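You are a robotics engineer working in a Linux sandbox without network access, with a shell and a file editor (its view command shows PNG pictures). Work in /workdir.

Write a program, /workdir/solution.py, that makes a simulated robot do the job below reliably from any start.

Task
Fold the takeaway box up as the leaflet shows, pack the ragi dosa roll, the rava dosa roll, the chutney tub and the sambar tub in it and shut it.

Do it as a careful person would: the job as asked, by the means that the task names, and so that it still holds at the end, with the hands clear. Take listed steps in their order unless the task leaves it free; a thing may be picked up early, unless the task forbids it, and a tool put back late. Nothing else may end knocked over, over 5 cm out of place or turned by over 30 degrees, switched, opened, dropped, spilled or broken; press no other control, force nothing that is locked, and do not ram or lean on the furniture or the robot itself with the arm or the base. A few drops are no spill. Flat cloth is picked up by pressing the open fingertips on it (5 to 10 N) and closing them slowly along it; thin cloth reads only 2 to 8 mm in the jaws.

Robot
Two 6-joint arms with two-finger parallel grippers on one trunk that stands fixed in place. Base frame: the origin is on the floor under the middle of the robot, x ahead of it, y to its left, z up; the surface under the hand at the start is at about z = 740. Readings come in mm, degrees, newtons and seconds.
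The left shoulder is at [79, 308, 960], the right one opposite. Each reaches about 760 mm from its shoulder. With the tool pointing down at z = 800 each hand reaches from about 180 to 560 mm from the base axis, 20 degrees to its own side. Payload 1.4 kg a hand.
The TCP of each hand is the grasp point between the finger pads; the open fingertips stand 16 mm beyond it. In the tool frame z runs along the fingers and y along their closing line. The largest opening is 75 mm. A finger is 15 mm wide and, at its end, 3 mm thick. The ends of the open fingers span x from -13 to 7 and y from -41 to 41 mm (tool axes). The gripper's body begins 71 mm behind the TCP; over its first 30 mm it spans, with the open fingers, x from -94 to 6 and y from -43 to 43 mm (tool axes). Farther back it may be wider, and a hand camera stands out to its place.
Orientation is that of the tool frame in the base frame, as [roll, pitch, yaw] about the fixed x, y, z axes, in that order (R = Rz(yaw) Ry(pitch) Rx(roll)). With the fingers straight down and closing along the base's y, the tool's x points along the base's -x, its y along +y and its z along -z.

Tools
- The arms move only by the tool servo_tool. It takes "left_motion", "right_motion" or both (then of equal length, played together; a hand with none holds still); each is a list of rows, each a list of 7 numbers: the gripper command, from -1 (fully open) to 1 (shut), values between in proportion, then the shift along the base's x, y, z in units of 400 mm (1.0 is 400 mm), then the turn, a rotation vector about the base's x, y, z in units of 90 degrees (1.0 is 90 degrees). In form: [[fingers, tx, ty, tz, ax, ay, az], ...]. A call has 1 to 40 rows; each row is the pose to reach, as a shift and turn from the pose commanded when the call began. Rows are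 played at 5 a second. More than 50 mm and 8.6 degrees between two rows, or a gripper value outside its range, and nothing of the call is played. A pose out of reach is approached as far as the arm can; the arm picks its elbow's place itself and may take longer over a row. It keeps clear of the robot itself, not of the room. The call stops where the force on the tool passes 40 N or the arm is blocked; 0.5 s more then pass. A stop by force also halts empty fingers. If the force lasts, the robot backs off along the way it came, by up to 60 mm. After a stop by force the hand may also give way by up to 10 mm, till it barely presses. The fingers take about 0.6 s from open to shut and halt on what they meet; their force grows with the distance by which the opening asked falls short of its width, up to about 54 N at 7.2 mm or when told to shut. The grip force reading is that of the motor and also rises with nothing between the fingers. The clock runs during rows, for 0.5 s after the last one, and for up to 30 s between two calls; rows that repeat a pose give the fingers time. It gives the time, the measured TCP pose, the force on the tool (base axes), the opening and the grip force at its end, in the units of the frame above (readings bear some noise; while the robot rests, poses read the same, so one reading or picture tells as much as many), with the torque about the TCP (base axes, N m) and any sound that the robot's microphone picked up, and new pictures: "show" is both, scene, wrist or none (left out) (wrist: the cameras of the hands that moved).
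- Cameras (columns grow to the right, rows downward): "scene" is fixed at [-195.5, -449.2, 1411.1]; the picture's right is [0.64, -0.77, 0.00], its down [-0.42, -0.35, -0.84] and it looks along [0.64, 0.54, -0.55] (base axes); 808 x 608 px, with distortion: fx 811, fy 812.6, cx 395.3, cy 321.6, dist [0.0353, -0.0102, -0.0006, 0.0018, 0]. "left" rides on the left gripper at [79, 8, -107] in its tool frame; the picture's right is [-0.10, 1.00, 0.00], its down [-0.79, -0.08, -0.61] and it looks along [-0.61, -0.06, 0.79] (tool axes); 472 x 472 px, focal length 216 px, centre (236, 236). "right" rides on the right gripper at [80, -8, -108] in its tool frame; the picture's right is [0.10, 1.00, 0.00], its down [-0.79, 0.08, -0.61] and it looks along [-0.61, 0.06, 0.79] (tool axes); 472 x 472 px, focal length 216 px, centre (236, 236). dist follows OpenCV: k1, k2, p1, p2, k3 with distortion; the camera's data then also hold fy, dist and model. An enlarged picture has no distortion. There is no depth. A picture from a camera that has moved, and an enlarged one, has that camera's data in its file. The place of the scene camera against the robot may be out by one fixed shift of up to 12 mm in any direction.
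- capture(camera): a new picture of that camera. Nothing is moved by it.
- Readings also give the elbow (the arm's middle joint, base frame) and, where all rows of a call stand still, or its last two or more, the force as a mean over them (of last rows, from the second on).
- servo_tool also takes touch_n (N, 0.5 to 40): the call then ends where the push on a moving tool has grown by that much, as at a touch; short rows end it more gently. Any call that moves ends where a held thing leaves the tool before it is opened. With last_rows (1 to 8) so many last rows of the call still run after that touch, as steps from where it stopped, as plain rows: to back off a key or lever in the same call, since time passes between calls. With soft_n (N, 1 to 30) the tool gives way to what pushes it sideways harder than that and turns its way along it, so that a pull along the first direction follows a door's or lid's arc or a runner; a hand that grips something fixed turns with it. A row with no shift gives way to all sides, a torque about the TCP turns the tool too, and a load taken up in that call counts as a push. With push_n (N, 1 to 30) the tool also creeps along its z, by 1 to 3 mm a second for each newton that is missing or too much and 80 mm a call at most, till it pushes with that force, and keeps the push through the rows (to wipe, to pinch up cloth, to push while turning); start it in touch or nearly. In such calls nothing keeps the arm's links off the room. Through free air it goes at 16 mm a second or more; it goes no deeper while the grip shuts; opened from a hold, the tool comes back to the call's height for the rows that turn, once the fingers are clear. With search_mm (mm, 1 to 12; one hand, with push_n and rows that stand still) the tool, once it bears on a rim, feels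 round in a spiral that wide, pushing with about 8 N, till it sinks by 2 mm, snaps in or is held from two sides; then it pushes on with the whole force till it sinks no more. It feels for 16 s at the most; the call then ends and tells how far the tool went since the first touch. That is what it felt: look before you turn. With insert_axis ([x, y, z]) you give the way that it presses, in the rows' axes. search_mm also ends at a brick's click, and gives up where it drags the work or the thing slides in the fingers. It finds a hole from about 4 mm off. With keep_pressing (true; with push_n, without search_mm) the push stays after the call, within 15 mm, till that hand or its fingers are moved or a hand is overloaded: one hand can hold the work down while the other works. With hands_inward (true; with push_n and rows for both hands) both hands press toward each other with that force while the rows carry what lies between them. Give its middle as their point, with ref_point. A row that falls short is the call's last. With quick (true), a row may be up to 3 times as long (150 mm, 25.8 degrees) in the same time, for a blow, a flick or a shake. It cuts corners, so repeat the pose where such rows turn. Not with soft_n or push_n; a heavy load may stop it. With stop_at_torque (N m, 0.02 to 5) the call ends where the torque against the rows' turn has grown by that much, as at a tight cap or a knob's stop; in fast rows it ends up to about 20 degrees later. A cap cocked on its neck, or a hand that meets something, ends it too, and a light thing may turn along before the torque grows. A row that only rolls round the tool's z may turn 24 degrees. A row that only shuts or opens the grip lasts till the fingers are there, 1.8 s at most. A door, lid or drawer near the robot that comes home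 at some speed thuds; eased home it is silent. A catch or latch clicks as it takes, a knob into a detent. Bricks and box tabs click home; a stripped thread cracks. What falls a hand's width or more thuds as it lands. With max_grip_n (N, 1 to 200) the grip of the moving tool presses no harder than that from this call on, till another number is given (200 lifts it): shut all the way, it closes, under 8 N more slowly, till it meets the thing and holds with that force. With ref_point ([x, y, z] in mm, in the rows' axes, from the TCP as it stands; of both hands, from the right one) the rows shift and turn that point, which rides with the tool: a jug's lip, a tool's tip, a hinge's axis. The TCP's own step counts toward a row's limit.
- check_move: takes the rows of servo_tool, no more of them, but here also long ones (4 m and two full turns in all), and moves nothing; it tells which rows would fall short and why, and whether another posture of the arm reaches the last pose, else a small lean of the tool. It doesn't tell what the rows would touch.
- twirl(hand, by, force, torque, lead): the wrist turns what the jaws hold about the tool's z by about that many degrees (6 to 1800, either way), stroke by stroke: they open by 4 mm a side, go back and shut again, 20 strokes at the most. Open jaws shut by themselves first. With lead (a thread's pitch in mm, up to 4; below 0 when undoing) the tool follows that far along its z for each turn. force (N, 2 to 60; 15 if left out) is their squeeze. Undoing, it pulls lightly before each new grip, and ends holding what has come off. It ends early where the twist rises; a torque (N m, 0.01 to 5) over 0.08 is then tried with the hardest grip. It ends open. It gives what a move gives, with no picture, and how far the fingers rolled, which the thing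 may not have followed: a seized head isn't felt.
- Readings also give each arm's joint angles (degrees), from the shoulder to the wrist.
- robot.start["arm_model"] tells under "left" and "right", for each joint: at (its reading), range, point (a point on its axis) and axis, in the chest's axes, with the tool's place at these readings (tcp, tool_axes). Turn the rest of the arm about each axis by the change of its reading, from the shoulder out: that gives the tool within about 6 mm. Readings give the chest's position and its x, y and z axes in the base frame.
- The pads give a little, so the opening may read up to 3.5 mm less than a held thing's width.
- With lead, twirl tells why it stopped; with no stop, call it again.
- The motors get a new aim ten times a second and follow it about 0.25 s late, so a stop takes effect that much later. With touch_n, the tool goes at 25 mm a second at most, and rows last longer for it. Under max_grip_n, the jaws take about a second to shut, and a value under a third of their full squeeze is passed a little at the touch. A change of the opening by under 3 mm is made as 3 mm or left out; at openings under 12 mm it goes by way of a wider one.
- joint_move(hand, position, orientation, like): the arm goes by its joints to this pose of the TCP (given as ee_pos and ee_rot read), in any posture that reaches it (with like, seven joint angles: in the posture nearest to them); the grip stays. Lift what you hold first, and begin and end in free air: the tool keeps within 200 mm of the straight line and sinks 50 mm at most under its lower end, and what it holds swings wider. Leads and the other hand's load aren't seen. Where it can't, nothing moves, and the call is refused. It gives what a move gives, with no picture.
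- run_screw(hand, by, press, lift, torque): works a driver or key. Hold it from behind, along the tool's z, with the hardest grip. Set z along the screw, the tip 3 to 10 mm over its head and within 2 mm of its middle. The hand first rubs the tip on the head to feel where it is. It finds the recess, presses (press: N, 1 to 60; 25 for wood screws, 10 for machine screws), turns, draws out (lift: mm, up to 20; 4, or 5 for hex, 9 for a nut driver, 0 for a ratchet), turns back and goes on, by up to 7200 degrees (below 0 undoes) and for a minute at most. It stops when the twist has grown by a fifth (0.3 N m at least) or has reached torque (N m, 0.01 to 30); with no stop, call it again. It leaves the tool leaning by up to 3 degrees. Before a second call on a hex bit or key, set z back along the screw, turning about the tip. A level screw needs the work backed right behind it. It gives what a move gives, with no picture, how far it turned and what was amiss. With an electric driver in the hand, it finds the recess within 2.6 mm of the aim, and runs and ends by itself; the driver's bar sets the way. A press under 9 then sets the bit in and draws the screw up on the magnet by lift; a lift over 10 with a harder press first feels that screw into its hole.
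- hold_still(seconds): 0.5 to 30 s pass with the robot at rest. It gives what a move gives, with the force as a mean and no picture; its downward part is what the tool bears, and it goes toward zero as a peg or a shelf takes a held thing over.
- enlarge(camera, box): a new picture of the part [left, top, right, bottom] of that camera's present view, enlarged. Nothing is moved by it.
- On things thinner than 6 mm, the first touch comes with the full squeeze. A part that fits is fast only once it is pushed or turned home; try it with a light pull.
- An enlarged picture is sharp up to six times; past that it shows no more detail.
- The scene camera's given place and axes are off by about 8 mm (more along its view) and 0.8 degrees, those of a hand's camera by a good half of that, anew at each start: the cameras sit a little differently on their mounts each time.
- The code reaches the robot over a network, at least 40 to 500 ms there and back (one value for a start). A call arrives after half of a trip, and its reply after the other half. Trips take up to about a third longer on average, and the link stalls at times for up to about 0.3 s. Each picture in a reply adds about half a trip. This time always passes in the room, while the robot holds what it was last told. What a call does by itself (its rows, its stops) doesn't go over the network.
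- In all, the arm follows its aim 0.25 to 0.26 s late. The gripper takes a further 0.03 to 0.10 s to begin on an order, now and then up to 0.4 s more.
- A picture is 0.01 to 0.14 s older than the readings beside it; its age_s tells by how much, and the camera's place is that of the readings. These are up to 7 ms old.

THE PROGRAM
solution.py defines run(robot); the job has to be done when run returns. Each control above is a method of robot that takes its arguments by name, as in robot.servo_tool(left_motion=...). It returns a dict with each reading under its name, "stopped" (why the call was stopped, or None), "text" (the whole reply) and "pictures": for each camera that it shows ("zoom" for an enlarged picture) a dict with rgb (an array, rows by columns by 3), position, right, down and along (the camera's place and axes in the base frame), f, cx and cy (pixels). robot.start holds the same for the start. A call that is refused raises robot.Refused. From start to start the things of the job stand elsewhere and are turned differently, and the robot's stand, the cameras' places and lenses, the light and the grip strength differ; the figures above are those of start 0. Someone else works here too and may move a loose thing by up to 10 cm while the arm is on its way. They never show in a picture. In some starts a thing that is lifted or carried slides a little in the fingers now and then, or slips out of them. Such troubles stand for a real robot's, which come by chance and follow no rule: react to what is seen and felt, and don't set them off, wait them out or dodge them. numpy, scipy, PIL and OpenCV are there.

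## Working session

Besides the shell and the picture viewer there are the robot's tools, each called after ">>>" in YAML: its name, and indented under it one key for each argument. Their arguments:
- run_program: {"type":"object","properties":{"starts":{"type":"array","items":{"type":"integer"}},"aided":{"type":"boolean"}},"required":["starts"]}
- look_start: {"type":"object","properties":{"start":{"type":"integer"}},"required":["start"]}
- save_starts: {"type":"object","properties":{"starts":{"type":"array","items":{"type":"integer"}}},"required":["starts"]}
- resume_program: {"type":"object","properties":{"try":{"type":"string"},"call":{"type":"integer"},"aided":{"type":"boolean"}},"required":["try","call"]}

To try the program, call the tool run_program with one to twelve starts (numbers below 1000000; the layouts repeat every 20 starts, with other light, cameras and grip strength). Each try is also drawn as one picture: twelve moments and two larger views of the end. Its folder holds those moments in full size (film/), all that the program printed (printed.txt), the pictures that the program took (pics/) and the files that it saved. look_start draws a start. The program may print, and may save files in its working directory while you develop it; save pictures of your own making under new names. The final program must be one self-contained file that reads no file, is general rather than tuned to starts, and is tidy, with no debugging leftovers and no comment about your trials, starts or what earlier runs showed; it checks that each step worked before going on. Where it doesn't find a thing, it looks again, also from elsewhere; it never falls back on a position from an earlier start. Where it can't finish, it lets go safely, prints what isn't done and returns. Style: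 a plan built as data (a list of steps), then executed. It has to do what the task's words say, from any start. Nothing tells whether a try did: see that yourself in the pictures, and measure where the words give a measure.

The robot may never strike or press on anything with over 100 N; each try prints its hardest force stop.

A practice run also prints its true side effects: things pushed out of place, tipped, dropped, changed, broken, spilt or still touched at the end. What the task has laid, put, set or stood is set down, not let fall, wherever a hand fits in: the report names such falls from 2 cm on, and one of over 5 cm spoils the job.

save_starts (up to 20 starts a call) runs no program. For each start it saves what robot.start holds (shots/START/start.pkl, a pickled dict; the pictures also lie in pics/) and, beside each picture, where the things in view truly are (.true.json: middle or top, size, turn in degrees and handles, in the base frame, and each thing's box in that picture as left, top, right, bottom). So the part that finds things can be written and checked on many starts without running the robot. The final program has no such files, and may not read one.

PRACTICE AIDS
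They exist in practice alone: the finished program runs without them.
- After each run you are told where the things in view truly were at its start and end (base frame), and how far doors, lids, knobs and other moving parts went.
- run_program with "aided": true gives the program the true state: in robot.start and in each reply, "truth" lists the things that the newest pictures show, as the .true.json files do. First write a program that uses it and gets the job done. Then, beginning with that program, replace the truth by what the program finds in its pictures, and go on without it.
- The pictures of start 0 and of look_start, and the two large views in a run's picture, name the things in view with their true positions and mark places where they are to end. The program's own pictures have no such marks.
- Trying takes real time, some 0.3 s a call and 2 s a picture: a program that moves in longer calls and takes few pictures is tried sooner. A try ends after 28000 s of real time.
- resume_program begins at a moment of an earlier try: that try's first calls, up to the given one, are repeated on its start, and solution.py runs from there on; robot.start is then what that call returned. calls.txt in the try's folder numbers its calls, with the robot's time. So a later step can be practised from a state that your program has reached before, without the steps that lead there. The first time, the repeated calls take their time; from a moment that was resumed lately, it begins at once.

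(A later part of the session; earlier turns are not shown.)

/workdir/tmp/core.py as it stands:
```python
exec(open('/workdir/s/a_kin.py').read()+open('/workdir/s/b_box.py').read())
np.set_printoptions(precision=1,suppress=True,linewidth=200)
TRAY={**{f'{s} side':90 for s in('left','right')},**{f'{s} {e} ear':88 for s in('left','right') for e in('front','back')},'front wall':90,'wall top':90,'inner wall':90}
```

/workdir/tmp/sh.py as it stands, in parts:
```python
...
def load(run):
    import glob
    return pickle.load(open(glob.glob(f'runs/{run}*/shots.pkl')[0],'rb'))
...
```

>>> run_program:
  starts: [5]
  aided: true

```text
start 5: the program ran to its end; ended at 2080 s after 761 calls; force stops 1, the hardest at 53 N; side effects: dosa box roll is still touched; picture: runs/071_start5/film.png
truly, at the start (base frame, mm): takeaway box middle [407.0, 28.0, 741.0], turned 161.0 degrees; ragi dosa roll middle [550.0, -489.0, 756.0], turned -71.0 degrees; takeaway box inside top [406.0, 26.0, 743.0], turned 161.0 degrees; rava dosa roll middle [568.0, -547.0, 756.0], turned -74.0 degrees; chutney tub middle [325.0, 354.0, 754.0], turned 168.0 degrees; sambar tub middle [636.0, 238.0, 754.0], turned 30.0 degrees; takeaway box lid middle [328.0, -200.0, 741.0], turned to 0.0 degrees (shut 90.0, open 0.0); takeaway box lid flap middle [290.0, -308.0, 741.0], turned to 0.0 degrees (shut 90.0, open 0.0); takeaway box left lid wing middle [428.0, -239.0, 741.0], turned to 0.0 degrees (shut 90.0, open 0.0); takeaway box right lid wing middle [224.0, -168.0, 741.0], turned to 0.0 degrees (shut 90.0, open 0.0); takeaway box back wall middle [366.0, -89.0, 741.0], turned to -0.0 degrees (shut 90.0, open 0.0); takeaway box left back ear middle [478.0, -127.0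, 742.0], turned to 0.0 degrees (shut 90.0, open 0.0); takeaway box right back ear middle [255.0, -50.0, 742.0], turned to 0.0 degrees (shut 90.0, open 0.0); takeaway box right front ear middle [335.0, 182.0, 741.0], turned to 0.0 degrees (shut 90.0, open 0.0); takeaway box left side middle [518.0, -11.0, 741.0], turned to -0.0 degrees (shut 90.0, open 0.0); takeaway box right side middle [295.0, 66.0, 741.0], turned to -0.0 degrees (shut 90.0, open 0.0)
truly, at the end (base frame, mm): takeaway box middle [217.0, -30.0, 741.0], turned -69.0 degrees; ragi dosa roll middle [239.0, -80.0, 755.0], turned -69.0 degrees; takeaway box inside top [219.0, -29.0, 743.0], turned -69.0 degrees; rava dosa roll middle [223.0, -36.0, 755.0], turned -69.0 degrees; chutney tub middle [244.0, 33.0, 757.0], turned 159.0 degrees; sambar tub middle [183.0, 12.0, 757.0], turned 115.0 degrees; takeaway box left lid wing middle [299.0, 102.0, 876.0], turned to 73.4 degrees (shut 90.0, open 0.0); takeaway box right side middle [251.0, -115.0, 768.0], turned to 89.1 degrees (shut 90.0, open 0.0); takeaway box right lid wing middle [366.0, -69.0, 877.0], turned to 78.5 degrees (shut 90.0, open 0.0); steel dosa platter middle [559.0, -518.0, 744.0], turned -73.0 degrees; takeaway box left back ear middle [283.0, 63.0, 768.0], turned to 86.6 degrees (shut 90.0, open 0.0); takeaway box right back ear middle [327.0, -54.0, 768.0], turned to 89.2 degrees (shut 90.0, open 0.0); takeaway box lid middle [351.0, 23.0, 871.0], turned to 37.4 degrees (shut 90.0, open 0.0); takeaway box lid flap middle [345.0, 21.0, 975.0], turned to 56.9 degrees (shut 90.0, open 0.0); takeaway box left side middle [184.0, 56.0, 768.0], turned to 89.1 degrees (shut 90.0, open 0.0); takeaway box inner wall middle [134.0, -62.0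, 769.0], turned to 91.6 degrees (shut 90.0, open 0.0)
truly, parts that move: takeaway box lid turns from 90 (shut) to 0 (open) degrees: 0 at the start, -1.6 to 78.1 on the way, 37.4 at the end; takeaway box lid flap turns from 90 (shut) to 0 (open) degrees: 0 at the start, -24.6 to 112.1 on the way, 56.9 at the end; takeaway box left lid wing turns from 90 (shut) to 0 (open) degrees: 0 at the start, -1.7 to 136.4 on the way, 73.4 at the end; takeaway box right lid wing turns from 90 (shut) to 0 (open) degrees: 0 at the start, 0 to 139.6 on the way, 78.5 at the end; takeaway box back wall turns from 90 (shut) to 0 (open) degrees: -0 at the start, -3 to 90.5 on the way, 46 at the end; takeaway box left back ear turns from 90 (shut) to 0 (open) degrees: 0 at the start, -78.2 to 155.3 on the way, 86.6 at the end; takeaway box right back ear turns from 90 (shut) to 0 (open) degrees: 0 at the start, -78.8 to 162.5 on the way, 89.2 at the end; takeaway box right front ear turns from 90 (shut) to 0 (open) degrees: 0 at the start, -76.3 to 162.9 on the way, 89.6 at the end
145s rs 92 (92) | 314s ls 91 (91) | 424s lfe 84 (88) | 485s rfe 19 (19) | 549s rfe 92 (91) | 619s lbe 87 (87) | 679s rbe 31 (31) | 740s rbe 92 (90) | 867s fw 86 (90) | 974s bw 49 (46) | 1092s llw 41 (42) | 1158s rlw 44 (43) | 1276s llw 76 (76) | 1390s rlw 80 (78) | lid flap: the left hand fell short
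1457s lf 63 (63) | 1506s rdr -5 | 1559s rdr -4 | 1607s ct -1 | sambar tub: the sambar tub is not where it was
1636s st -1000 | sambar tub: the sambar tub is not where it was
1689s st -1000 | 1767s st -8 | 1830s l 16 (37) | 1952s l 29 (38) | lid: stopped in row 3 (left hand): the force on the tool passed its limit at 53 N (the readings are from after the stop); the commanded pose is now the measured one
2035s l 42 (38) | lid: there is no place for the box where the hands can do this
2080s l 41 (37) | Stopped, as it did not come out as it should. Not done: lower the lid, wings inside; shut the lid, flap inside
```

```bash
cd /workdir; grep -v "spot\|lane" runs/071_start5/detail.txt | cut -c1-230 | sed -n 1,200p
```

```text
[29 t=59] arrange right side [400.6  21.7 160.1] 32 None
[31 t=66] confirm [402.  25. 160.] [-5.1 -2.9 -1.2] [0.91] [-0.  -0.1  0.  -0.1 -0.3 -1.7]
[36 t=76] confirm [400.  22. 160.] [-7.  -5.8 -1. ] [0.88] [ 0.1 -0.3  0.   0.2  0.3  1.7]
[75 t=145] survey [401.  21. 160.] [-5.1 -7.2 -0.9] [0.84, 0.87] rs=92 rfe=-40 rbe=-41
[75 t=145] 145s rs 92 (92)
[75 t=145] arrange left side [400.9  20.8 160.1] 15 [350.  40. 170.]
[77 t=160] confirm [401.  24. 160.] [-4.7 -4.  -0.9] [0.81] [ 0.   0.  -0.  -0.  -0.3 -0.6] rs=92 rfe=-40 rbe=-41
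[89 t=186] survey [355.  35. 169.] [-5.7 -5.9 -0.6] [0.81, 0.85] rs=91 rfe=-39 rbe=-42
[89 t=186] arrange left side [355.3  35.1 169.4] 15 [350.  40. 170.]
[91 t=200] confirm [354.  36. 169.] [-6.9 -5.  -0.7] [0.77] [-0.1  0.2 -0.   0.1 -0.1 -1.2] rs=91 rfe=-39 rbe=-42
[103 t=226] survey [352.  38. 170.] [-5.9 -5.6 -0.3] [0.81, 0.85] rs=91 rfe=-39 rbe=-41 llw=-3(0)
[103 t=226] arrange left side [352.1  38.4 169.7] 17 None
[105 t=232] confirm [351.  40. 170.] [-6.6 -4.2 -0.4] [0.89] [ 0.   0.5  0.   0.1 -0.1 -1.3] rs=91 rfe=-39 rbe=-41 llw=-3
[110 t=243] confirm [349.  40. 170.] [-9.1 -3.6 -0.1] [0.87] [-0.   0.1  0.   0.2 -0.1 -0.1] rs=91 rfe=-39 rbe=-41 llw=-3
[150 t=314] survey [353.  38. 170.] [-5.9 -5.8 -0.3] [0.83, 0.86] rs=91 rfe=-38 rbe=-42 ls=91 llw=-3(0) lfe=-39 lbe=-45
[150 t=314] 314s ls 91 (91)
[150 t=314] arrange left front ear [353.1  38.2 169.7] 31 [390.  40. 180.]
[152 t=327] confirm [352.  38. 169.] [-7.5 -6.4 -0.6] [0.75] [-0.1 -0.1  0.   0.1  0.1 -1.4] rs=92 rfe=-38 rbe=-42 ls=91 llw=-3 lfe=-39 lbe=-45(-41)
[164 t=353] survey [392.  40. 180.] [-4.3 -6.  -1.2] [0.81, 0.87] rs=91 rfe=-40 rbe=-42 ls=92 llw=-4(0) lfe=-39 lbe=-44
[164 t=353] arrange left front ear [391.7  40.  179.8] 34 None
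[166 t=364] confirm [392.  40. 180.] [-4.2 -6.1 -1.4] [0.88] [-0.1  0.2  0.  -0.   0.  -0.3] rs=91 rfe=-40 rbe=-42 ls=92 llw=-4 lfe=-39 lbe=-44(-41)
[171 t=375] confirm [388.  42. 180.] [-8.4 -4.  -1.2] [0.74] [ 0.2  0.2  0.1  0.4 -0.2  0.2] rs=91 rfe=-40 rbe=-42 ls=90 llw=-4 lfe=-40 lbe=-44(-41)
[173 t=380] left front ear left {'ls': 90, 'lfe': -39} {'ls': 90, 'lfe': 163} 30 lbe=-41 lfe=-39 ls=91 rbe=-41 rs=90
[176 t=395]   top 2 lbe=-40 lfe=156 ls=90 rbe=-41 rs=90
[188 t=424] survey [391.  40. 181.] [-4.2 -5.7 -0.4] [0.81, 0.86] rs=91 rfe=-39 rbe=-42 ls=91 llw=-4(0) lfe=84(88) lbe=-44
[188 t=424] 424s lfe 84 (88)
[188 t=424] arrange right front ear [390.8  40.3 180.6] 32 None
[190 t=434] confirm [390.  39. 180.] [-4.7 -6.8 -0.7] [0.84] [ 0.   0.3  0.   0.   0.1 -0.7] rs=90 rfe=-39 rbe=-42 ls=91 llw=-4 lfe=84(88) lbe=-44(-40)
[195 t=443] confirm [389.  41. 181.] [-6.1 -4.5 -0.4] [0.75] [ 0.1 -0.5 -0.   0.1 -0.2  1.4] rs=91 rfe=-39 rbe=-42 ls=91 llw=-4 lfe=84(88) lbe=-44(-40)
[197 t=448] right front ear left {'rs': 90, 'rfe': -25} {'rs': 90, 'rfe': 55} 28 lbe=-40 lfe=88 ls=89 rbe=-41 rfe=-25 rs=90
[199 t=456]   top 2 lbe=-40 lfe=88 ls=89 rbe=-41 rfe=54 rs=90
[211 t=485] survey [391.  41. 180.] [-4.3 -5.5 -0.6] [0.82, 0.86] rs=91 rfe=19 rbe=-42 ls=90 llw=-4(0) lfe=83(87) lbe=-44
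[211 t=485] 485s rfe 19 (19)
[211 t=485] arrange right front ear [390.7  40.5 180.4] 35 None
[213 t=495] confirm [391.  40. 180.] [-4.5 -6.  -0.6] [0.85] [-0.2  0.1  0.   0.   0.  -0.4] rs=91 rfe=19 rbe=-42 ls=90 llw=-4 lfe=83(87) lbe=-44(-40)
[218 t=504] confirm [387.  40. 180.] [-8.2 -6.1 -1. ] [0.85] [ 0.1 -0.3  0.1  0.3  0.   1.3] rs=91 rfe=18 rbe=-42 ls=90 llw=-4 lfe=83(87) lbe=-44(-40)
[220 t=509] right front ear left {'rs': 90, 'rfe': 19} {'rs': 90, 'rfe': 163} 31 lbe=-40 lfe=87 ls=89 rbe=-41 rfe=20 rs=90
[222 t=520]   top 2 lbe=-40 lfe=87 ls=89 rbe=-41 rfe=163 rs=90
[234 t=549] survey [391.  41. 181.] [-4.3 -5.3 -0.4] [0.82, 0.85] rs=91 rfe=92 rbe=-42 ls=91 llw=-4(0) lfe=83(87) lbe=-44
[234 t=549] 549s rfe 92 (91)
[234 t=549] arrange left back ear [390.7  40.7 180.6] 29 None
[236 t=558] confirm [387.  39. 180.] [-7.7 -6.8 -0.6] [0.83] [ 0.4 -0.2  0.   0.3  0.1  0. ] rs=91 rfe=92 rbe=-42 ls=91 llw=-4 lfe=83(87) lbe=-44
[241 t=570] confirm [386.  40. 180.] [-8.7 -6.  -0.7] [0.86] [-0.   0.2  0.   0.1 -0.1  0.6] rs=91 rfe=92 rbe=-42 ls=89 llw=-4(0) lfe=83(87) lbe=-44(-40)
[243 t=575] left back ear right {'ls': 90, 'lbe': -44} {'ls': 90, 'lbe': 163} 25 lbe=-44 lfe=87 ls=91 rfe=91 rs=90
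[246 t=590]   top 2 lbe=155 lfe=87 ls=90 rbe=-41 rfe=91 rs=90
[258 t=619] survey [390.  40. 179.] [-4.4 -5.2 -0.6] [0.82, 0.85] rs=91 rfe=92 rbe=-41 ls=91 llw=-4(0) lfe=83(87) lbe=87
[258 t=619] 619s lbe 87 (87)
[258 t=619] arrange right back ear [389.6  39.8 179.4] 27 None
[260 t=627] confirm [386.  41. 179.] [-7.8 -4.4 -0.7] [0.82] [ 0.3  0.2  0.   0.3 -0.1  0.8] rs=90 rfe=92 rbe=-41 ls=91 llw=-4 lfe=83(87) lbe=87
[265 t=636] confirm [391.  41. 179.] [-3.5 -3.6 -0.8] [0.71] [-0.1 -0.3  0.  -0.4 -0.1  1. ] rs=91 rfe=92 rbe=-42 ls=91 llw=-4 lfe=83(87) lbe=87
[267 t=641] right back ear right {'rs': 90, 'rbe': -27} {'rs': 90, 'rbe': 69} 23 lfe=87 ls=90 rbe=-27 rfe=91 rs=90
[269 t=649]   top 2 lbe=87 lfe=87 ls=90 rbe=68 rfe=91 rs=91
[281 t=679] survey [389.  39. 179.] [-5.  -6.1 -0.6] [0.83, 0.86] rs=92 rfe=92 rbe=31 ls=91 llw=-4(0) lfe=83(87) lbe=88
[281 t=679] 679s rbe 31 (31)
[281 t=679] arrange right back ear [389.   38.9 179.4] 30 None
[283 t=686] confirm [387.  39. 180.] [-7.1 -6.1 -0.2] [0.86] [ 0.3  0.1 -0.   0.2 -0.   0.2] rs=92 rfe=92 rbe=31 ls=91 llw=-4 lfe=83(87) lbe=88
[288 t=695] confirm [389.  38. 180.] [-5.  -7.  -0.1] [0.75] [-0.  -0.2  0.  -0.2  0.1  0.3] rs=92 rfe=92 rbe=32 ls=91 llw=-4 lfe=83(87) lbe=87
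[290 t=700] right back ear right {'rs': 90, 'rbe': 31} {'rs': 90, 'rbe': 163} 26 lfe=87 ls=90 rbe=31 rfe=91 rs=90
[292 t=710]   top 2 lbe=87 lfe=87 ls=90 rbe=162 rfe=91 rs=90
[304 t=740] survey [389.  39. 180.] [-4.1 -5.9 -0.5] [0.82, 0.86] rs=92 rfe=92 rbe=92 ls=91 llw=-4(0) lfe=83(87) lbe=88
[304 t=740] 740s rbe 92 (90)
[304 t=740] arrange front wall [388.9  39.1 179.5] 30 None
[306 t=746] confirm [385.  39. 180.] [-7.7 -5.9 -0.1] [0.8] [0.2 0.2 0.1 0.3 0.  1.2] rs=92 rfe=92 rbe=92 ls=91 llw=-4 lfe=83(87) lbe=88
[313 t=758] confirm [387.  37. 179.] [-5.6 -8.1 -0.6] [0.72] [ 0.1 -0.1  0.  -0.2  0.2 -1.7] rs=92 rfe=92 rbe=92 ls=91 llw=-4 lfe=83(87) lbe=88
[322 t=776] confirm [390.  37. 179.] [-5.2 -6.4 -0.7] [0.63] [-0.5  0.2  0.  -0.2  0.  -5.3] rs=92 rfe=92 rbe=92 ls=91 llw=-4 lfe=83(87) lbe=88
[367 t=844] clicks 2
[376 t=867] survey [390.  31. 179.] [-5.3 -7.  -0.6] [0.84, 0.82] fw=86(90) wt=87(90) iw=93(89) rs=92 rfe=90 rbe=92 ls=89 llw=-3(0) lfe=90 lbe=88
[376 t=867] 867s fw 86 (90)
[376 t=867] arrange back wall [389.7  31.  179.4] 30 [390. 100. 180.]
[378 t=874] confirm [388.  31. 180.] [-7.1 -6.8 -0.5] [0.78] [ 0.2 -0.3 -0.   0.2 -0.   0.1] fw=86(90) wt=87(90) iw=93(89) rs=93 rfe=90 rbe=92 ls=89 llw=-3 lfe=90 lbe=88
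[390 t=901] survey [393. 100. 180.] [-4.  -6.9 -0.4] [0.86, 0.87] fw=86(90) wt=86(90) iw=93(89) rs=91 rfe=89 rbe=92 ls=91 llw=-4 lfe=90 lbe=88
[390 t=901] arrange back wall [393.  100.1 179.6] 34 None
[392 t=905] confirm [389. 101. 180.] [-7.6 -5.9 -0.3] [0.86] [-0.1  0.2  0.   0.3 -0.1 -0.1] fw=86(90) wt=86(90) iw=93(89) rs=91 rfe=89 rbe=92 ls=91 llw=-4 lfe=90 lbe=88
[427 t=974] survey [392. 105. 179.] [-6.2 -6.3 -0.8] [0.85, 0.86] fw=88 wt=86 iw=92 bw=49 l=33(37) lf=-4(-9) rs=93(90) rfe=90 rbe=92 ls=91 lfe=90 lbe=88
[427 t=974] 974s bw 49 (46)
[427 t=974] arrange left lid wing [391.8 104.7 179.2] 18 [345.   0. 270.]
[429 t=996] confirm [391. 106. 179.] [-6.8 -4.6 -0.8] [0.76] [-0.1 -0.4  0.   0.1 -0.2 -0.8] fw=88 wt=86 iw=92 bw=48 l=33(37) lf=-4 rs=93 rfe=90 rbe=92 ls=91 lfe=90 lbe=88
[441 t=1028] survey [344.   1. 269.] [-5.1 -5.  -0.5] [0.88, 0.87] fw=87 wt=87 iw=93 bw=47 l=34 lf=-6 rs=92 rfe=90 rbe=92 ls=91 lfe=90 lbe=88
[441 t=1028] arrange left lid wing [343.9   1.  269.5] 25 None
[443 t=1036] confirm [345.   2. 269.] [-4.  -3.5 -0.5] [0.88] [-0.1 -0.2  0.  -0.1 -0.1 -0.8] fw=87 wt=87 iw=93 bw=47 l=34 lf=-6 rs=92 rfe=90 rbe=92 ls=91 lfe=90 lbe=88
[448 t=1047] confirm [343.   0. 270.] [-5.8 -5.9 -0.2] [0.77] [-0.   0.1 -0.   0.2  0.2  0.7] fw=87 wt=87 iw=93 bw=46 l=35 lf=-6 rs=92 rfe=90 rbe=92 ls=91 lfe=90 lbe=88
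[450 t=1053] left lid wing left {'bw': 61, 'l': 41, 'llw': -2} {'bw': 73, 'l': 47, 'llw': 78} 21 fw=90 iw=91 lfe=90 llw=-2 l=44 lf=-9 rbe=90 rfe=90 rs=90 wt=88
[452 t=1060]   top 2 fw=90 iw=91 lfe=90 llw=77 l=50 lf=-16 rbe=90 rfe=90 rs=90 wt=88
[464 t=1092] survey [344.  -0. 270.] [-4.7 -6.2 -0.3] [0.87, 0.89] fw=88 wt=87 iw=93 bw=47 l=34 lf=-6 rs=91 rfe=90 rbe=92 ls=90 llw=41 lfe=90 lbe=88
[464 t=1092] 1092s llw 41 (42)
[464 t=1092] arrange right lid wing [344.3  -0.2 269.7] 25 None
[466 t=1102] confirm [344.   1. 270.] [-4.5 -5.  -0.2] [0.85] [ 0.3 -0.1 -0.  -0.  -0.1 -0.6] fw=88 wt=87 iw=93 bw=46 l=34 lf=-6 rs=91 rfe=90 rbe=92 ls=90 llw=41 lfe=90 lbe=88
[471 t=1113] confirm [342.   5. 269.] [-7.2 -1.4 -0.8] [0.8] [ 0.1 -0.   0.   0.2 -0.3  0.3] fw=88 wt=87 iw=93 bw=46 l=35 lf=-6 rs=91 rfe=90 rbe=92 ls=90 llw=41 lfe=90 lbe=88
[473 t=1119] right lid wing right {'bw': 61, 'l': 41, 'rlw': -1} {'bw': 72, 'l': 47, 'rlw': 79} 21 fw=90 iw=91 lbe=88 lfe=90 ls=90 l=44 lf=-9 rs=90 wt=88
[475 t=1126]   top 2 fw=90 iw=91 lbe=89 lfe=90 ls=90 l=46 lf=-17 rlw=78 rs=90 wt=88
[487 t=1158] survey [344.   1. 269.] [-5.1 -4.8 -0.6] [0.87, 0.86] fw=88 wt=87 iw=93 bw=45 l=36 lf=-7 rs=93 rlw=44 rfe=90 rbe=91 ls=92 llw=41 lfe=90 lbe=88
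[487 t=1158] 1158s rlw 44 (43)
[487 t=1158] arrange left lid wing [343.9   1.2 269.4] 15 [365.   0. 280.]
[489 t=1183] confirm [346.   2. 270.] [-3.3 -4.2 -0.5] [0.8] [ 0.1  0.   0.  -0.2 -0.1 -0.9] fw=88 wt=87 iw=93 bw=45 l=36 lf=-7 rs=93 rlw=44 rfe=90 rbe=91 ls=92 llw=41 lfe=90 lbe=88
[501 t=1211] survey [364.   3. 280.] [-3.9 -3.2 -1. ] [0.87, 0.89] fw=88 wt=87 iw=93 bw=45 l=35 lf=-7 rs=91 rlw=44 rfe=90 rbe=92 ls=91 llw=41 lfe=91 lbe=88
[501 t=1211] arrange left lid wing [364.1   2.8 280. ] 19 None
[503 t=1219] confirm [364.   2. 280.] [-3.8 -3.6 -1.3] [0.81] [ 0.1  0.1  0.  -0.   0.  -0.9] fw=88 wt=87 iw=93 bw=45 l=35 lf=-7 rs=91 rlw=44 rfe=90 rbe=92 ls=91 llw=41 lfe=91 lbe=88
[508 t=1228] confirm [363.   0. 280.] [-4.9 -6.  -0.7] [0.76] [-0.1 -0.1 -0.   0.1  0.2  0.2] fw=88 wt=87 iw=93 bw=46 l=36 lf=-7 rs=91 rlw=44 rfe=90 rbe=92 ls=91 llw=38(41) lfe=91 lbe=88
[510 t=1234] left lid wing left {'bw': 45, 'l': 35, 'llw': 41} {'bw': 63, 'l': 44, 'llw': 137} 15 fw=90 iw=91 lfe=90 llw=41 l=37 lf=-9 rbe=90 rfe=90 rs=90 wt=88
[512 t=1242]   top 2 fw=90 iw=91 lfe=90 llw=136 l=48 lf=-18 rbe=90 rfe=90 rs=90 wt=88
[524 t=1276] survey [363.   3. 280.] [-5.9 -2.5 -1. ] [0.81, 0.88] fw=89 wt=87 iw=93 bw=47 l=38 lf=-7 rs=91 rlw=44 rfe=91 rbe=92 ls=92 llw=76 lfe=91 lbe=88
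[524 t=1276] 1276s llw 76 (76)
[524 t=1276] arrange right lid wing [363.1   3.5 280. ] 19 [365.   0. 260.]
[526 t=1297] confirm [362.   3. 280.] [-6.7 -2.9 -1.2] [0.65] [ 0.  -0.   0.   0.1  0.  -1.9] fw=89 wt=87 iw=94 bw=47 l=38 lf=-7 rs=91 rlw=44 rfe=91 rbe=92 ls=92 llw=76 lfe=91 lbe=88
[538 t=1327] survey [369.  -2. 260.] [-5.3 -5.3 -1. ] [0.84, 0.83] fw=88 wt=87 iw=93 bw=45 l=38 lf=-7 rs=93(90) rlw=45 rfe=91 rbe=91 ls=92 llw=77 lfe=91 lbe=88
[538 t=1327] arrange right lid wing [368.7  -2.3 260. ] 19 None
[540 t=1334] confirm [369.  -2. 260.] [-4.9 -4.6 -1.4] [0.9] [ 0.6 -0.1  0.  -0.  -0.1 -1.4] fw=88 wt=87 iw=93 bw=45 l=38 lf=-7 rs=93 rlw=45 rfe=91 rbe=91 ls=92 llw=77 lfe=91 lbe=88
[545 t=1343] confirm [370.  -1. 260.] [-4.3 -3.1 -1.5] [0.83] [ 0.   0.1  0.  -0.  -0.  -0.3] fw=88 wt=87 iw=93 bw=46 l=36 lf=-7 rs=93 rlw=43 rfe=91 rbe=91 ls=92 llw=77 lfe=91 lbe=88
[547 t=1349] right lid wing right {'bw': 59, 'l': 45, 'rlw': 45} {'bw': 65, 'l': 47, 'rlw': 141} 15 fw=90 iw=91 lbe=88 lfe=90 ls=90 l=44 lf=-9 rlw=45 rs=90 wt=88
[549 t=1357]   top 2 fw=90 iw=91 lbe=88 lfe=90 ls=90 l=45 lf=-25 rlw=140 rs=90 wt=88
[561 t=1390] survey [369.  -3. 260.] [-4.6 -5.1 -0.9] [0.85, 0.89] fw=88 wt=87 iw=93 bw=46 l=36 lf=-7 rs=93(90) rlw=80 rfe=91 rbe=91 ls=92 llw=78 lfe=91 lbe=88
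[561 t=1390] 1390s rlw 80 (78)
[561 t=1390] arrange lid flap [369.4  -3.1 260.1] 19 None
[563 t=1398] confirm [368.  -2. 260.] [-6.4 -4.4 -1.1] [0.87] [-0.1  0.1  0.   0.2 -0.1 -0.4] fw=88 wt=87 iw=93 bw=46 l=36 lf=-7 rs=93(90) rlw=80 rfe=91 rbe=91 ls=92 llw=78 lfe=91 lbe=88
[568 t=1408] confirm [367.   0. 260.] [-7.4 -2.6 -0.4] [0.85] [ 0.   0.   0.   0.1 -0.3 -0. ] fw=88 wt=87 iw=93 bw=47 l=35 lf=-9 rs=93(90) rlw=80 rfe=91 rbe=91 ls=92 llw=78 lfe=91 lbe=88
[570 t=1415] lid flap right {'bw': 66, 'l': 46, 'lf': -7} {'bw': 38, 'l': 27, 'lf': 113} 15 fw=90 iw=91 lbe=87 lfe=90 ls=89 l=53 lf=-8 rlw=78 rs=90 wt=88
[572 t=1421]   top 2 fw=90 iw=91 lbe=87 lfe=90 ls=89 l=33 lf=112 rlw=78 rs=90 wt=88
[586 t=1457] survey [369.  -2. 260.] [-5.3 -5.9 -1.1] [0.8, 0.89] fw=88 wt=87 iw=93 bw=41 l=40 lf=63 rs=93(90) rlw=79 rfe=91 rbe=91 ls=91 llw=78 lfe=91 lbe=88
[586 t=1457] 1457s lf 63 (63)
[586 t=1457] arrange ragi dosa roll [368.7  -1.9 259.9] 37 None
[586 t=1457] pack ragi dosa roll right 33 [ 0.3 -0.1 -1. ]
[590 t=1472]   held 26 7
[593 t=1479] confirm [369.  -4. 261.] [-4.5 -7.6 -0.4] [0.74] [-0.2 -0.  -0.  -0.1  0.2 -2.2] fw=88 wt=87 iw=93 bw=41 l=40 lf=63 rs=93(90) rlw=79 rfe=91 rbe=91 ls=91 llw=78 lfe=91 lbe=88
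[595 t=1483]   at 26 [ 0.  -0.  -0.1]
[604 t=1506] survey [368.  -2. 260.] [-5.7 -5.9 -1.2] [0.8, 0.85] fw=88 wt=87 iw=93 bw=42 l=39 lf=65 rs=94(90) rlw=80 rfe=91 rbe=91 ls=90 llw=79 lfe=91 lbe=88
[604 t=1506] 1506s rdr -5
[604 t=1506] arrange rava dosa roll [368.3  -1.9 259.8] 33 None
[604 t=1506] pack rava dosa roll right 29 [ 0.3 -0.1 -1. ]
[608 t=1519]   held 27 6
[612 t=1532] confirm [369.  -3. 261.] [-4.8 -6.9 -0.4] [0.8] [ 0.3  0.2 -0.  -0.1  0.1 -3.8] fw=88 wt=87 iw=93 bw=42 l=40 lf=65 rs=94(90) rlw=80 rfe=91 rbe=91 ls=90 llw=79 lfe=91 lbe=88
[614 t=1536]   at 27 [ 0.  -0.  -0.3]
[623 t=1559] survey [368.  -3. 260.] [-5.6 -6.5 -1.1] [0.8, 0.84] fw=88 wt=87 iw=93 bw=42 l=39 lf=65 rs=94(90) rlw=80 rfe=91 rbe=90 ls=90 llw=79(76) lfe=91 lbe=88
[623 t=1559] 1559s rdr -4
[623 t=1559] arrange chutney tub [368.4  -2.5 259.9] 38 None
[623 t=1559] pack chutney tub left 34 [ 0.  0. -1.]
[627 t=1573]   held 55 11
[630 t=1578] confirm [369.  -2. 260.] [-5.3 -5.6 -0.9] [0.64] [ 0.3 -0.2 -0.  -0.  -0.1 -1.6] fw=88 wt=87 iw=93 bw=42 l=39 lf=65 rs=94(90) rlw=80 rfe=91 rbe=90 ls=90 llw=79(76) lfe=91 lbe=88
[632 t=1582]   at 55 [ 0.3  0.1 -2.4]
[641 t=1607] survey [369.  -2. 260.] [-5.4 -5.5 -1.1] [0.8, 0.88] fw=88 wt=87 iw=93 bw=42 l=39 lf=65 rs=94(90) rlw=79 rfe=91 rbe=90 ls=91 llw=78 lfe=91 lbe=88
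[641 t=1607] 1607s ct -1
[641 t=1607] arrange sambar tub [368.6  -1.5 259.9] 29 None
[641 t=1607] pack sambar tub left 25 [ 0.4 -0.1 -0.9]
[652 t=1636] survey [369.  -2. 260.] [-5.5 -6.1 -1.1] [0.79, 0.9] fw=88 wt=88 iw=94 bw=42 l=39 lf=66 rs=94(90) rlw=80 rfe=90 rbe=90 ls=91 llw=79 lfe=91 lbe=87
[652 t=1636] 1636s st -1000
[652 t=1636] arrange sambar tub [368.5  -2.1 259.9] 13 None
[652 t=1636] pack sambar tub left 9 [ 0.5 -0.3 -0.8]
[661 t=1689] survey [369.  -2. 260.] [-4.9 -5.6 -1.1] [0.81, 0.86] fw=88 wt=88 iw=94 bw=42 l=39 lf=66 rs=94(90) rlw=80 rfe=90 rbe=90 ls=92(89) llw=80(76) lfe=91 lbe=87
[661 t=1689] 1689s st -1000
[661 t=1689] arrange sambar tub [369.1  -1.6 259.9] 9 None
[661 t=1689] pack sambar tub left 5 [ 0.6 -0.4 -0.7]
[665 t=1730]   held 55 11
[669 t=1740] confirm [366.  -2. 260.] [-7.5 -5.9 -0.9] [0.78] [ 0.2 -0.1  0.   0.2  0.  -1.7] fw=88 wt=88 iw=94 bw=42 l=39 lf=65 rs=94(90) rlw=80 rfe=90 rbe=90 ls=92 llw=80(76) lfe=91 lbe=87
[671 t=1744]   at 55 [ 2.1  0.1 -6.1]
[680 t=1767] survey [367.  -0. 260.] [-5.5 -5.1 -1.2] [0.78, 0.9] fw=88 wt=88 iw=94 bw=42 l=38 lf=66 rs=94(90) rlw=80 rfe=90 rbe=90 ls=92 llw=79(76) lfe=91 lbe=87
[680 t=1767] 1767s st -8
[680 t=1767] arrange lid [367.5  -0.1 259.8] 16 None
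[686 t=1785] bw=77 lbe=89 llw=80 ls=89 l=47 lf=62 rbe=90 rlw=88 rs=90 wt=88 [360.0, -9.0, 741.0] [358.6   1.5]
[687 t=1787] bw=79 lbe=89 llw=79 ls=89 l=49 lf=62 rbe=90 rlw=84 rs=90 wt=88 [324.0, -8.0, 741.0] [346.8   3.6]
[688 t=1789] bw=80 lbe=89 llw=78 ls=89 l=49 lf=61 rbe=89 rlw=84 rs=90 wt=88 [284.0, -8.0, 741.0] [338.    5.2]
[697 t=1812] survey [325. -18. 287.] [48.6  7.2  0.7] [0.34, 0.52] fw=89 wt=88 iw=94 bw=85 l=13 lf=99 rs=92 rlw=77 rfe=90 rbe=90 ls=92 llw=88(76) lfe=91 lbe=88
[703 t=1830] survey [319. -15. 285.] [43.2 10.1 -1.1] [0.75, 0.82] fw=3(90) wt=90 iw=2(91) bw=102 l=-14 lf=62 rs=92 rlw=96(78) rbe=142(89) ls=89 llw=79(76) lbe=136(87)
[703 t=1830] 1830s l 16 (37)
[703 t=1830] arrange lid [319.2 -14.9 284.9] 10 None
[709 t=1873] bw=73 lbe=88 llw=76 ls=89 l=50 lf=57 rbe=89 rlw=88 rs=89 wt=88 [280.0, -14.0, 741.0] [310.5 -17.2]
[710 t=1875] bw=75 lbe=88 llw=75 ls=89 l=51 lf=57 rbe=89 rlw=110 rs=89 wt=88 [262.0, -32.0, 741.0] [298.9 -20.3]
[711 t=1878] bw=78 lbe=89 llw=74 ls=89 l=50 lf=57 rbe=89 rlw=131 rs=89 wt=88 [237.0, -48.0, 741.0] [290.2 -22.6]
[720 t=1902] survey [271. -15. 289.] [41.6 11.5 -0.7] [0.42, 0.62] wt=91(88) bw=100 l=-10(38) lf=55 rs=92 rlw=107(79) rbe=141(89) ls=89 llw=92(74) lbe=136(87)
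[726 t=1920] survey [254. -20. 288.] [25.4  7.2 -1.7] [0.58, 0.73] wt=91(88) bw=90 l=-5(38) lf=81(57) rs=92(89) rlw=99(79) rfe=-9 rbe=83(89) ls=90 llw=74 lfe=154 lbe=37(87)
[732 t=1952] survey [256. -22. 289.] [27.4  5.  -1.1] [0.64, 0.79] wt=91(88) bw=88 l=-1(38) lf=82(57) rs=91 rlw=64(78) rfe=-8 rbe=83(89) ls=90 llw=88(74) lfe=154 lbe=37(87)
[732 t=1952] 1952s l 29 (38)
[732 t=1952] arrange lid [256.4 -22.  288.9] 10 None
[738 t=1994] bw=73 lbe=88 llw=74 ls=89 l=46 lf=57 rbe=89 rlw=92 rs=89 wt=88 [228.0, -26.0, 741.0] [247.8 -24.9]
[739 t=1997] bw=83 lbe=89 llw=73 ls=89 l=47 lf=57 rbe=89 rlw=98 rs=89 wt=88 [224.0, -28.0, 741.0] [236.5 -28.8]
[752 t=2025] survey [223. -29. 291.] [6.  0.9 0.2] [0.55, 0.78] wt=91(88) bw=58 l=27(38) lf=62(57) rs=90 rlw=80 rfe=-9 rbe=83(89) ls=90 llw=82(73) lfe=154 lbe=37(87)
[755 t=2035] survey [210. -39. 293.] [-7.2 -8.7  1.8] [0.72] wt=91(88) bw=42 l=42(38) lf=57 rs=100(89) rlw=85(79) rfe=-9 rbe=85(89) ls=85(89) llw=59(73) lfe=154 lbe=83(87)
[755 t=2035] 2035s l 42 (38)
[755 t=2035] arrange None [209.8 -38.7 292.8] 0.0 None
[761 t=2080] survey [211. -38. 291.] [-5.6 -8.  -0.3] [0.67, 0.71] wt=91(88) bw=41 l=42(37) lf=58 rs=96(89) rlw=85(78) rfe=-9 rbe=85(89) ls=87 llw=60(73) lfe=154 lbe=83(87)
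[761 t=2080] 2080s l 41 (37)
```

View /workdir/runs/071_start5/film.png

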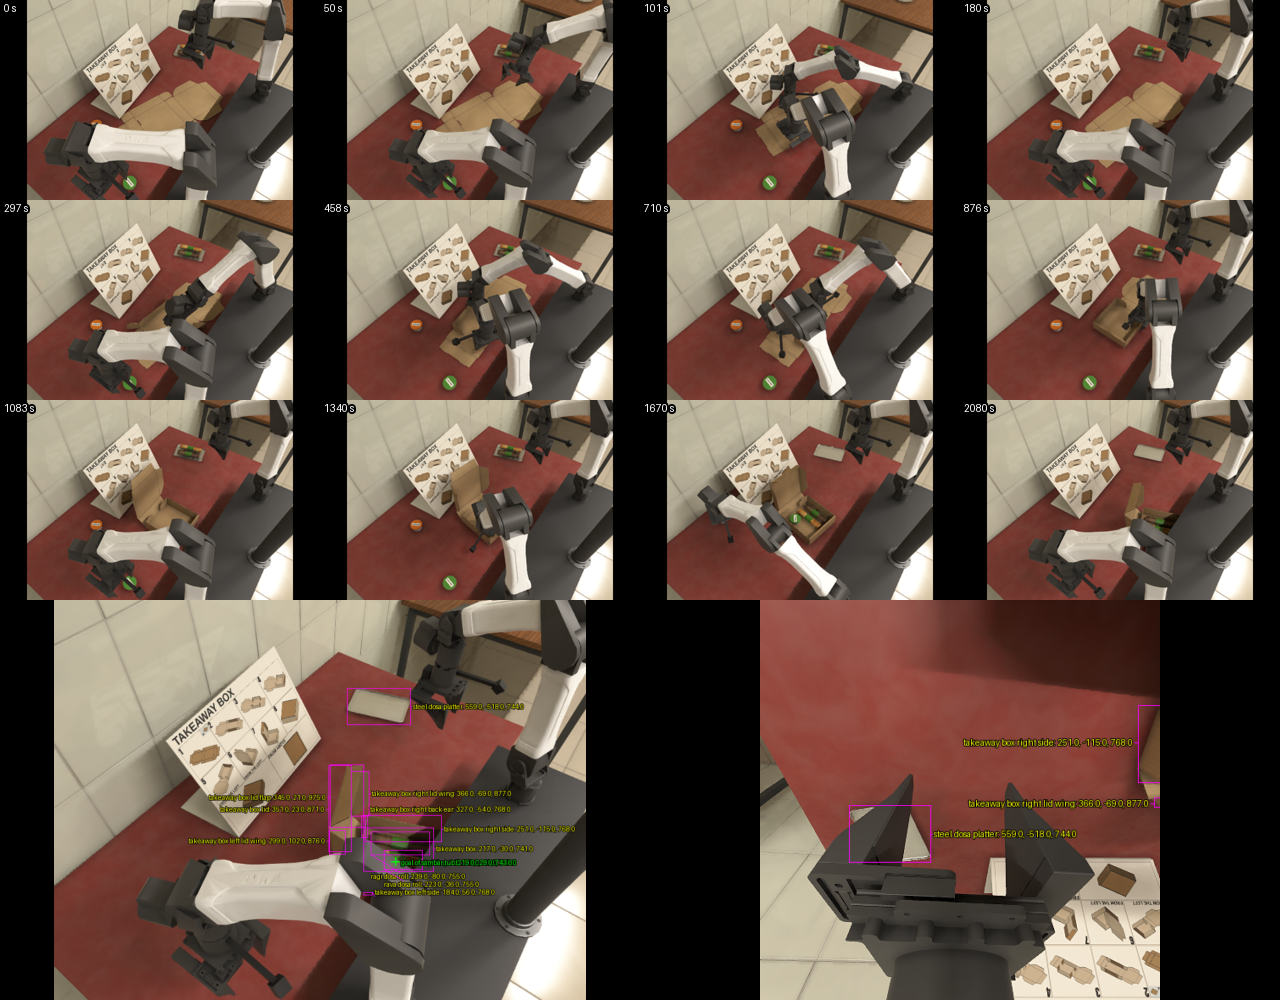

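```bash
cd /workdir; ls -la --time-style=full-iso runs/071_start5/ runs/071_start5/pics | head -30; ls runs/071_start5/pics | wc -l; cat tmp/lg.py; ls runs | grep -E "06[0-7]"; cat runs/067*/printed.txt | cut -c1-200 | tail -30
```

```text
runs/071_start5/:
total 90392
drwxr-xr-x  4 agent agent     4096 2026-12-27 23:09:19.515288752 +0000 .
drwxr-xr-x 78 agent agent     4096 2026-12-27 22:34:15.591200012 +0000 ..
-rw-r--r--  1 agent agent    17280 1970-01-01 00:00:00.000000000 +0000 calls.txt
-rw-r--r--  1 agent agent    34195 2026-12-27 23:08:41.700128919 +0000 detail.txt
drwxr-xr-x  2 agent agent     4096 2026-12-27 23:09:19.463288750 +0000 film
-rw-r--r--  1 agent agent  1287959 1970-01-01 00:00:00.000000000 +0000 film.png
-rw-r--r--  1 agent agent  3383511 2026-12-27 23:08:41.643287155 +0000 log.pkl
drwxr-xr-x  2 agent agent    12288 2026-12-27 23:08:38.866238333 +0000 pics
-rw-r--r--  1 agent agent      917 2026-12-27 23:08:41.595287153 +0000 printed.txt
-rw-r--r--  1 agent agent 87635056 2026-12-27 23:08:41.691287157 +0000 shots.pkl
-rw-r--r--  1 agent agent   110770 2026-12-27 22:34:15.602592952 +0000 solution.py
-rw-r--r--  1 agent agent    42346 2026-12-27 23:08:41.699909509 +0000 states.pkl

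runs/071_start5/pics:
total 46208
drwxr-xr-x 2 agent agent  12288 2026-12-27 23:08:38.866238333 +0000 .
drwxr-xr-x 4 agent agent   4096 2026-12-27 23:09:19.515288752 +0000 ..
-rw-r--r-- 1 agent agent    196 1970-01-01 00:00:00.000000000 +0000 000_left.json
-rw-r--r-- 1 agent agent 316786 1970-01-01 00:00:00.000000000 +0000 000_left.png
-rw-r--r-- 1 agent agent    197 1970-01-01 00:00:00.000000000 +0000 000_right.json
-rw-r--r-- 1 agent agent 362232 1970-01-01 00:00:00.000000000 +0000 000_right.png
-rw-r--r-- 1 agent agent    275 1970-01-01 00:00:00.000000000 +0000 000_scene.json
-rw-r--r-- 1 agent agent 634468 1970-01-01 00:00:00.000000000 +0000 000_scene.png
-rw-r--r-- 1 agent agent    196 1970-01-01 00:00:00.000000000 +0000 003_left.json
-rw-r--r-- 1 agent agent 326334 1970-01-01 00:00:00.000000000 +0000 003_left.png
-rw-r--r-- 1 agent agent    196 1970-01-01 00:00:00.000000000 +0000 006_left.json
-rw-r--r-- 1 agent agent 318787 1970-01-01 00:00:00.000000000 +0000 006_left.png
-rw-r--r-- 1 agent agent    197 1970-01-01 00:00:00.000000000 +0000 008_left.json
266
import sys,pickle,glob
exec(open('/workdir/tmp/core.py').read()); exec(open('/workdir/s/c_arms.py').read())
d=glob.glob(f'/workdir/runs/{int(sys.argv[1]):03d}_*')[0]; L=pickle.load(open(d+'/log.pkl','rb'))
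a,b=float(sys.argv[2]),float(sys.argv[3]); names=sys.argv[4:]
A=Arms.__new__(Arms); A.sent={}
for rows,r in L:
    A.reading=r
    for h in rows: A.sent[h]=rows[h][-1][:2]
    if not a<=r['t']<=b: continue
    o=f"{r['t']:.0f}"
    for h in rows:
        p,R=A.pose(h); o+=f" {h[0]}{p.round().astype(int)} f{A.force(h,p).round().astype(int)} r{np.round(r[h+'_wrist_force']).astype(int)} w{r[h+'_width']:.0f}"
    T={t['name'].replace('takeaway box ',''):t for t in r.get('truth',[])}
    if 'takeaway box' in T: t=T['takeaway box']; o+=f" B{t['centre'][0]:.0f},{t['centre'][1]:.0f},{t['yaw']:.0f},{t['tilt']}"
    for n,t in T.items():
        ab=''.join(w[0] for w in n.split())
        if ab in names and 'now' in t: o+=f" {ab}{t['now']:.0f}"
    print(o,(r['stopped'] or '')[:50],r.get('heard',''))
060_start5
061_start5
062_start5
063_start5
064_start5
065_start5
066_start5
067_start5
-1
nudge left 29
t=1340 [288. -52.] -130 fw=90 wt=86 iw=93 bw=85 l=62 lf=74 rs=91 rlw=90 rfe=88 rbe=88 ls=91 llw=90 lfe=88 lbe=88
25
shut 25 left [-0.11, -0.63, -0.77] [0.04, 0.25, -0.97]
lid bw=90 fw=90 iw=93 llw=89 ls=91 l=72 lf=74 rlw=90 rs=91 wt=86 [288.0, -52.0] [-345.7 -288.8  160.4] [-28.3  16.4  86.2] -0 [-0.8 -0.6 -1.7] []
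in bw=90 fw=90 iw=93 llw=89 ls=91 l=74 lf=92 rlw=90 rs=91 wt=86 [288.0, -52.0] [-54.1 -88.   85.4] [-24.8  12.4  83.4] 5 [-1.9 -1.2  1.4] []
in bw=88 fw=90 iw=93 llw=89 ls=91 l=76 lf=114 rlw=90 rs=91 wt=86 [288.0, -52.0] [-54.1 -77.4  83.9] [-23.7  11.1  83.1] 7 [-2.9 -0.4  1.8] []
in bw=86 fw=90 iw=93 llw=89 ls=91 l=78 lf=114 rlw=90 rs=91 wt=86 [288.0, -52.0] [-55.  -75.3  84.2] [-23.5   9.   84. ] 11 [-3.6  0.2  1.3] []
in bw=86 fw=90 iw=93 llw=89 ls=91 l=80 lf=113 rlw=90 rs=91 wt=86 [288.0, -53.0] [-55.2 -76.3  78.6] [-23.8   6.2  82.2] 11 [-3.7  1.7 -1.8] []
in bw=87 fw=90 iw=93 llw=89 ls=91 l=82 lf=111 rlw=89 rs=91 wt=86 [288.0, -53.0] [-55.5 -77.5  70.6] [-23.9   4.9  77.7] 10 [-3.3  1.2 -1.5] []
in bw=87 fw=90 iw=93 llw=89 ls=91 l=85 lf=107 rlw=89 rs=91 wt=86 [288.0, -53.0] [-56.3 -80.9  66.2] [-23.8   3.5  72.9] 10 [-3.1  3.1 -5.9] []
off bw=88 fw=90 iw=93 llw=88 ls=91 l=91 lf=89 rlw=88 rs=91 wt=86 [288.0, -53.0] [ -51.9 -120.2  117.6] [-21.5   8.5  63.9] 1 [ 1.  -2.4 -0.2] []
home bw=88 fw=90 iw=93 llw=88 ls=91 l=94 lf=85 rlw=88 rs=91 wt=86 [288.0, -53.0] [ -52.  -120.1  117.7] [-21.   10.8  58. ] 1 [ 0.9 -0.7 -3.1] []
home bw=88 fw=90 iw=93 llw=88 ls=91 l=94 lf=86 rlw=88 rs=91 wt=86 [288.0, -53.0] [ -52.  -120.1  117.7] [-21.    9.   57.7] 1 [  1.    0.3 -13.1] []
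free bw=88 fw=90 iw=93 llw=88 ls=91 l=94 lf=86 rlw=88 rs=91 wt=86 [288.0, -53.0] [ -52.  -120.   117.9] [-28.9  13.3 127.9] 1 [ 0.3 -1.7  3.7] []
t=1389 [288. -53.] -130 fw=90 wt=86 iw=93 bw=88 l=94 lf=86 rs=91 rlw=88 rfe=88 rbe=88 ls=91 llw=88 lfe=88 lbe=88
end
```

```bash
cd /workdir && python3 - <<'E'
import pickle,numpy as np,glob
np.set_printoptions(precision=1,suppress=True,linewidth=200)
L=pickle.load(open('runs/071_start5/log.pkl','rb'))
rows=sum(len(next(iter(r.values()))) for r,_ in L); print(len(L),'calls',rows,'rows',rows/5,'s')
for d in ('061','062','063','064','065','066','067'):
    for f in glob.glob(f'runs/{d}*/log.pkl'):
        L=pickle.load(open(f,'rb')); print(f,[ (round(r['t']),r['heard']) for _,r in L if r.get('heard')])
E
cat runs/062*/printed.txt | cut -c1-200 | head -20;  cat runs/061*/printed.txt | cut -c1-200 | head -20
```

```text
631 calls 4966 rows 993.2 s
runs/061_start5/log.pkl []
runs/062_start5/log.pkl []
runs/063_start5/log.pkl []
runs/064_start5/log.pkl []
runs/065_start5/log.pkl []
runs/066_start5/log.pkl []
runs/067_start5/log.pkl []
iw=93 lbe=90 llw=91 ls=91 l=67 lf=74 rbe=90 rfe=90 rlw=90 rs=89 wt=86
10 iw=93 lbe=90 llw=90 ls=91 l=61 lf=74 rbe=90 rfe=90 rlw=87 rs=89 wt=86 [305.0, -19.0, 741.0]
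25 iw=93 lbe=90 llw=90 ls=91 l=55 lf=74 rbe=90 rfe=90 rlw=87 rs=89 wt=86 [305.0, -19.0, 741.0]
45 iw=93 lbe=90 llw=90 ls=91 l=55 lf=74 rbe=90 rfe=90 rlw=87 rs=89 wt=86 [305.0, -19.0, 741.0]
70 iw=93 lbe=90 llw=90 ls=91 l=55 lf=74 rbe=90 rfe=90 rlw=87 rs=89 wt=86 [305.0, -19.0, 741.0]
t=1272 [305. -19.] -82 fw=90 wt=90 iw=90 bw=87 l=55 lf=74 rs=89 rlw=87 rfe=90 rbe=90 ls=91 llw=90 lfe=88 lbe=90
end
t=1226 [338. -11.] -77 fw=90 wt=86 iw=93 bw=20 l=25 lf=74 rs=89 rlw=78 rfe=88 rbe=90 ls=91 llw=72 lfe=88 lbe=88
arrange Shut [338. -11. -77.] 19 None
shut 15 left right [(60, [0.25, -0.43, -0.87]), (45, [-0.13, 0.48, -0.87]), (45, [0.17, 0.3, -0.94])]
one bw=66 iw=93 lbe=89 llw=72 ls=91 l=43 lf=74 rbe=90 rlw=78 wt=86 [338.0, -11.0] [-17.4 -25.5  12.6]
two bw=64 lbe=89 llw=84 ls=91 l=46 lf=74 rbe=90 rlw=90 rs=89 wt=86 [337.0, -24.0] [  1.4 -22.2  15.5] [ 2.  -9.4 24.7]
down bw=78 lbe=89 llw=90 ls=91 l=47 lf=74 rbe=90 rlw=90 rs=89 wt=86 [328.0, -9.0] [  1.5 -15.7  22.4] [-1.1  2.4 32.7]
down bw=90 lbe=90 llw=91 ls=91 l=51 lf=74 rbe=90 rlw=90 rs=89 wt=86 [317.0, -12.0] [ 1.8 -7.5 26.2] [-1.6 11.5 31. ]
down iw=93 lbe=90 llw=91 ls=91 l=67 lf=74 rbe=90 rlw=90 rs=89 wt=86 [313.0, -16.0] [ 3.2  0.3 26.5] [-1.4 19.5 26.5]
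left bw=90 iw=93 lbe=90 llw=90 ls=91 l=68 lf=74 rlw=87 rs=89 wt=86 [308.0, -19.0] [-8.5  4.5 33.5]
ready bw=90 iw=93 lbe=90 llw=90 ls=91 l=73 lf=74 rlw=88 rs=89 wt=86 [308.0, -19.0] [11.2 21.4 23.3]
tuck bw=89 iw=93 lbe=90 llw=90 ls=91 l=76 lf=74 rlw=88 rs=89 wt=86 [308.0, -19.0] [14.3 -3.8 27.2]
tuck iw=93 lbe=90 llw=89 ls=91 l=81 lf=72 rbe=90 rlw=88 rs=89 wt=86 [308.0, -19.0] [14.  -8.9 22.5]
tuck iw=93 lbe=90 llw=88 ls=91 l=87 lf=43 rbe=90 rlw=88 rs=89 wt=86 [308.0, -19.0] [13.5 -9.7 16.3]
end
```

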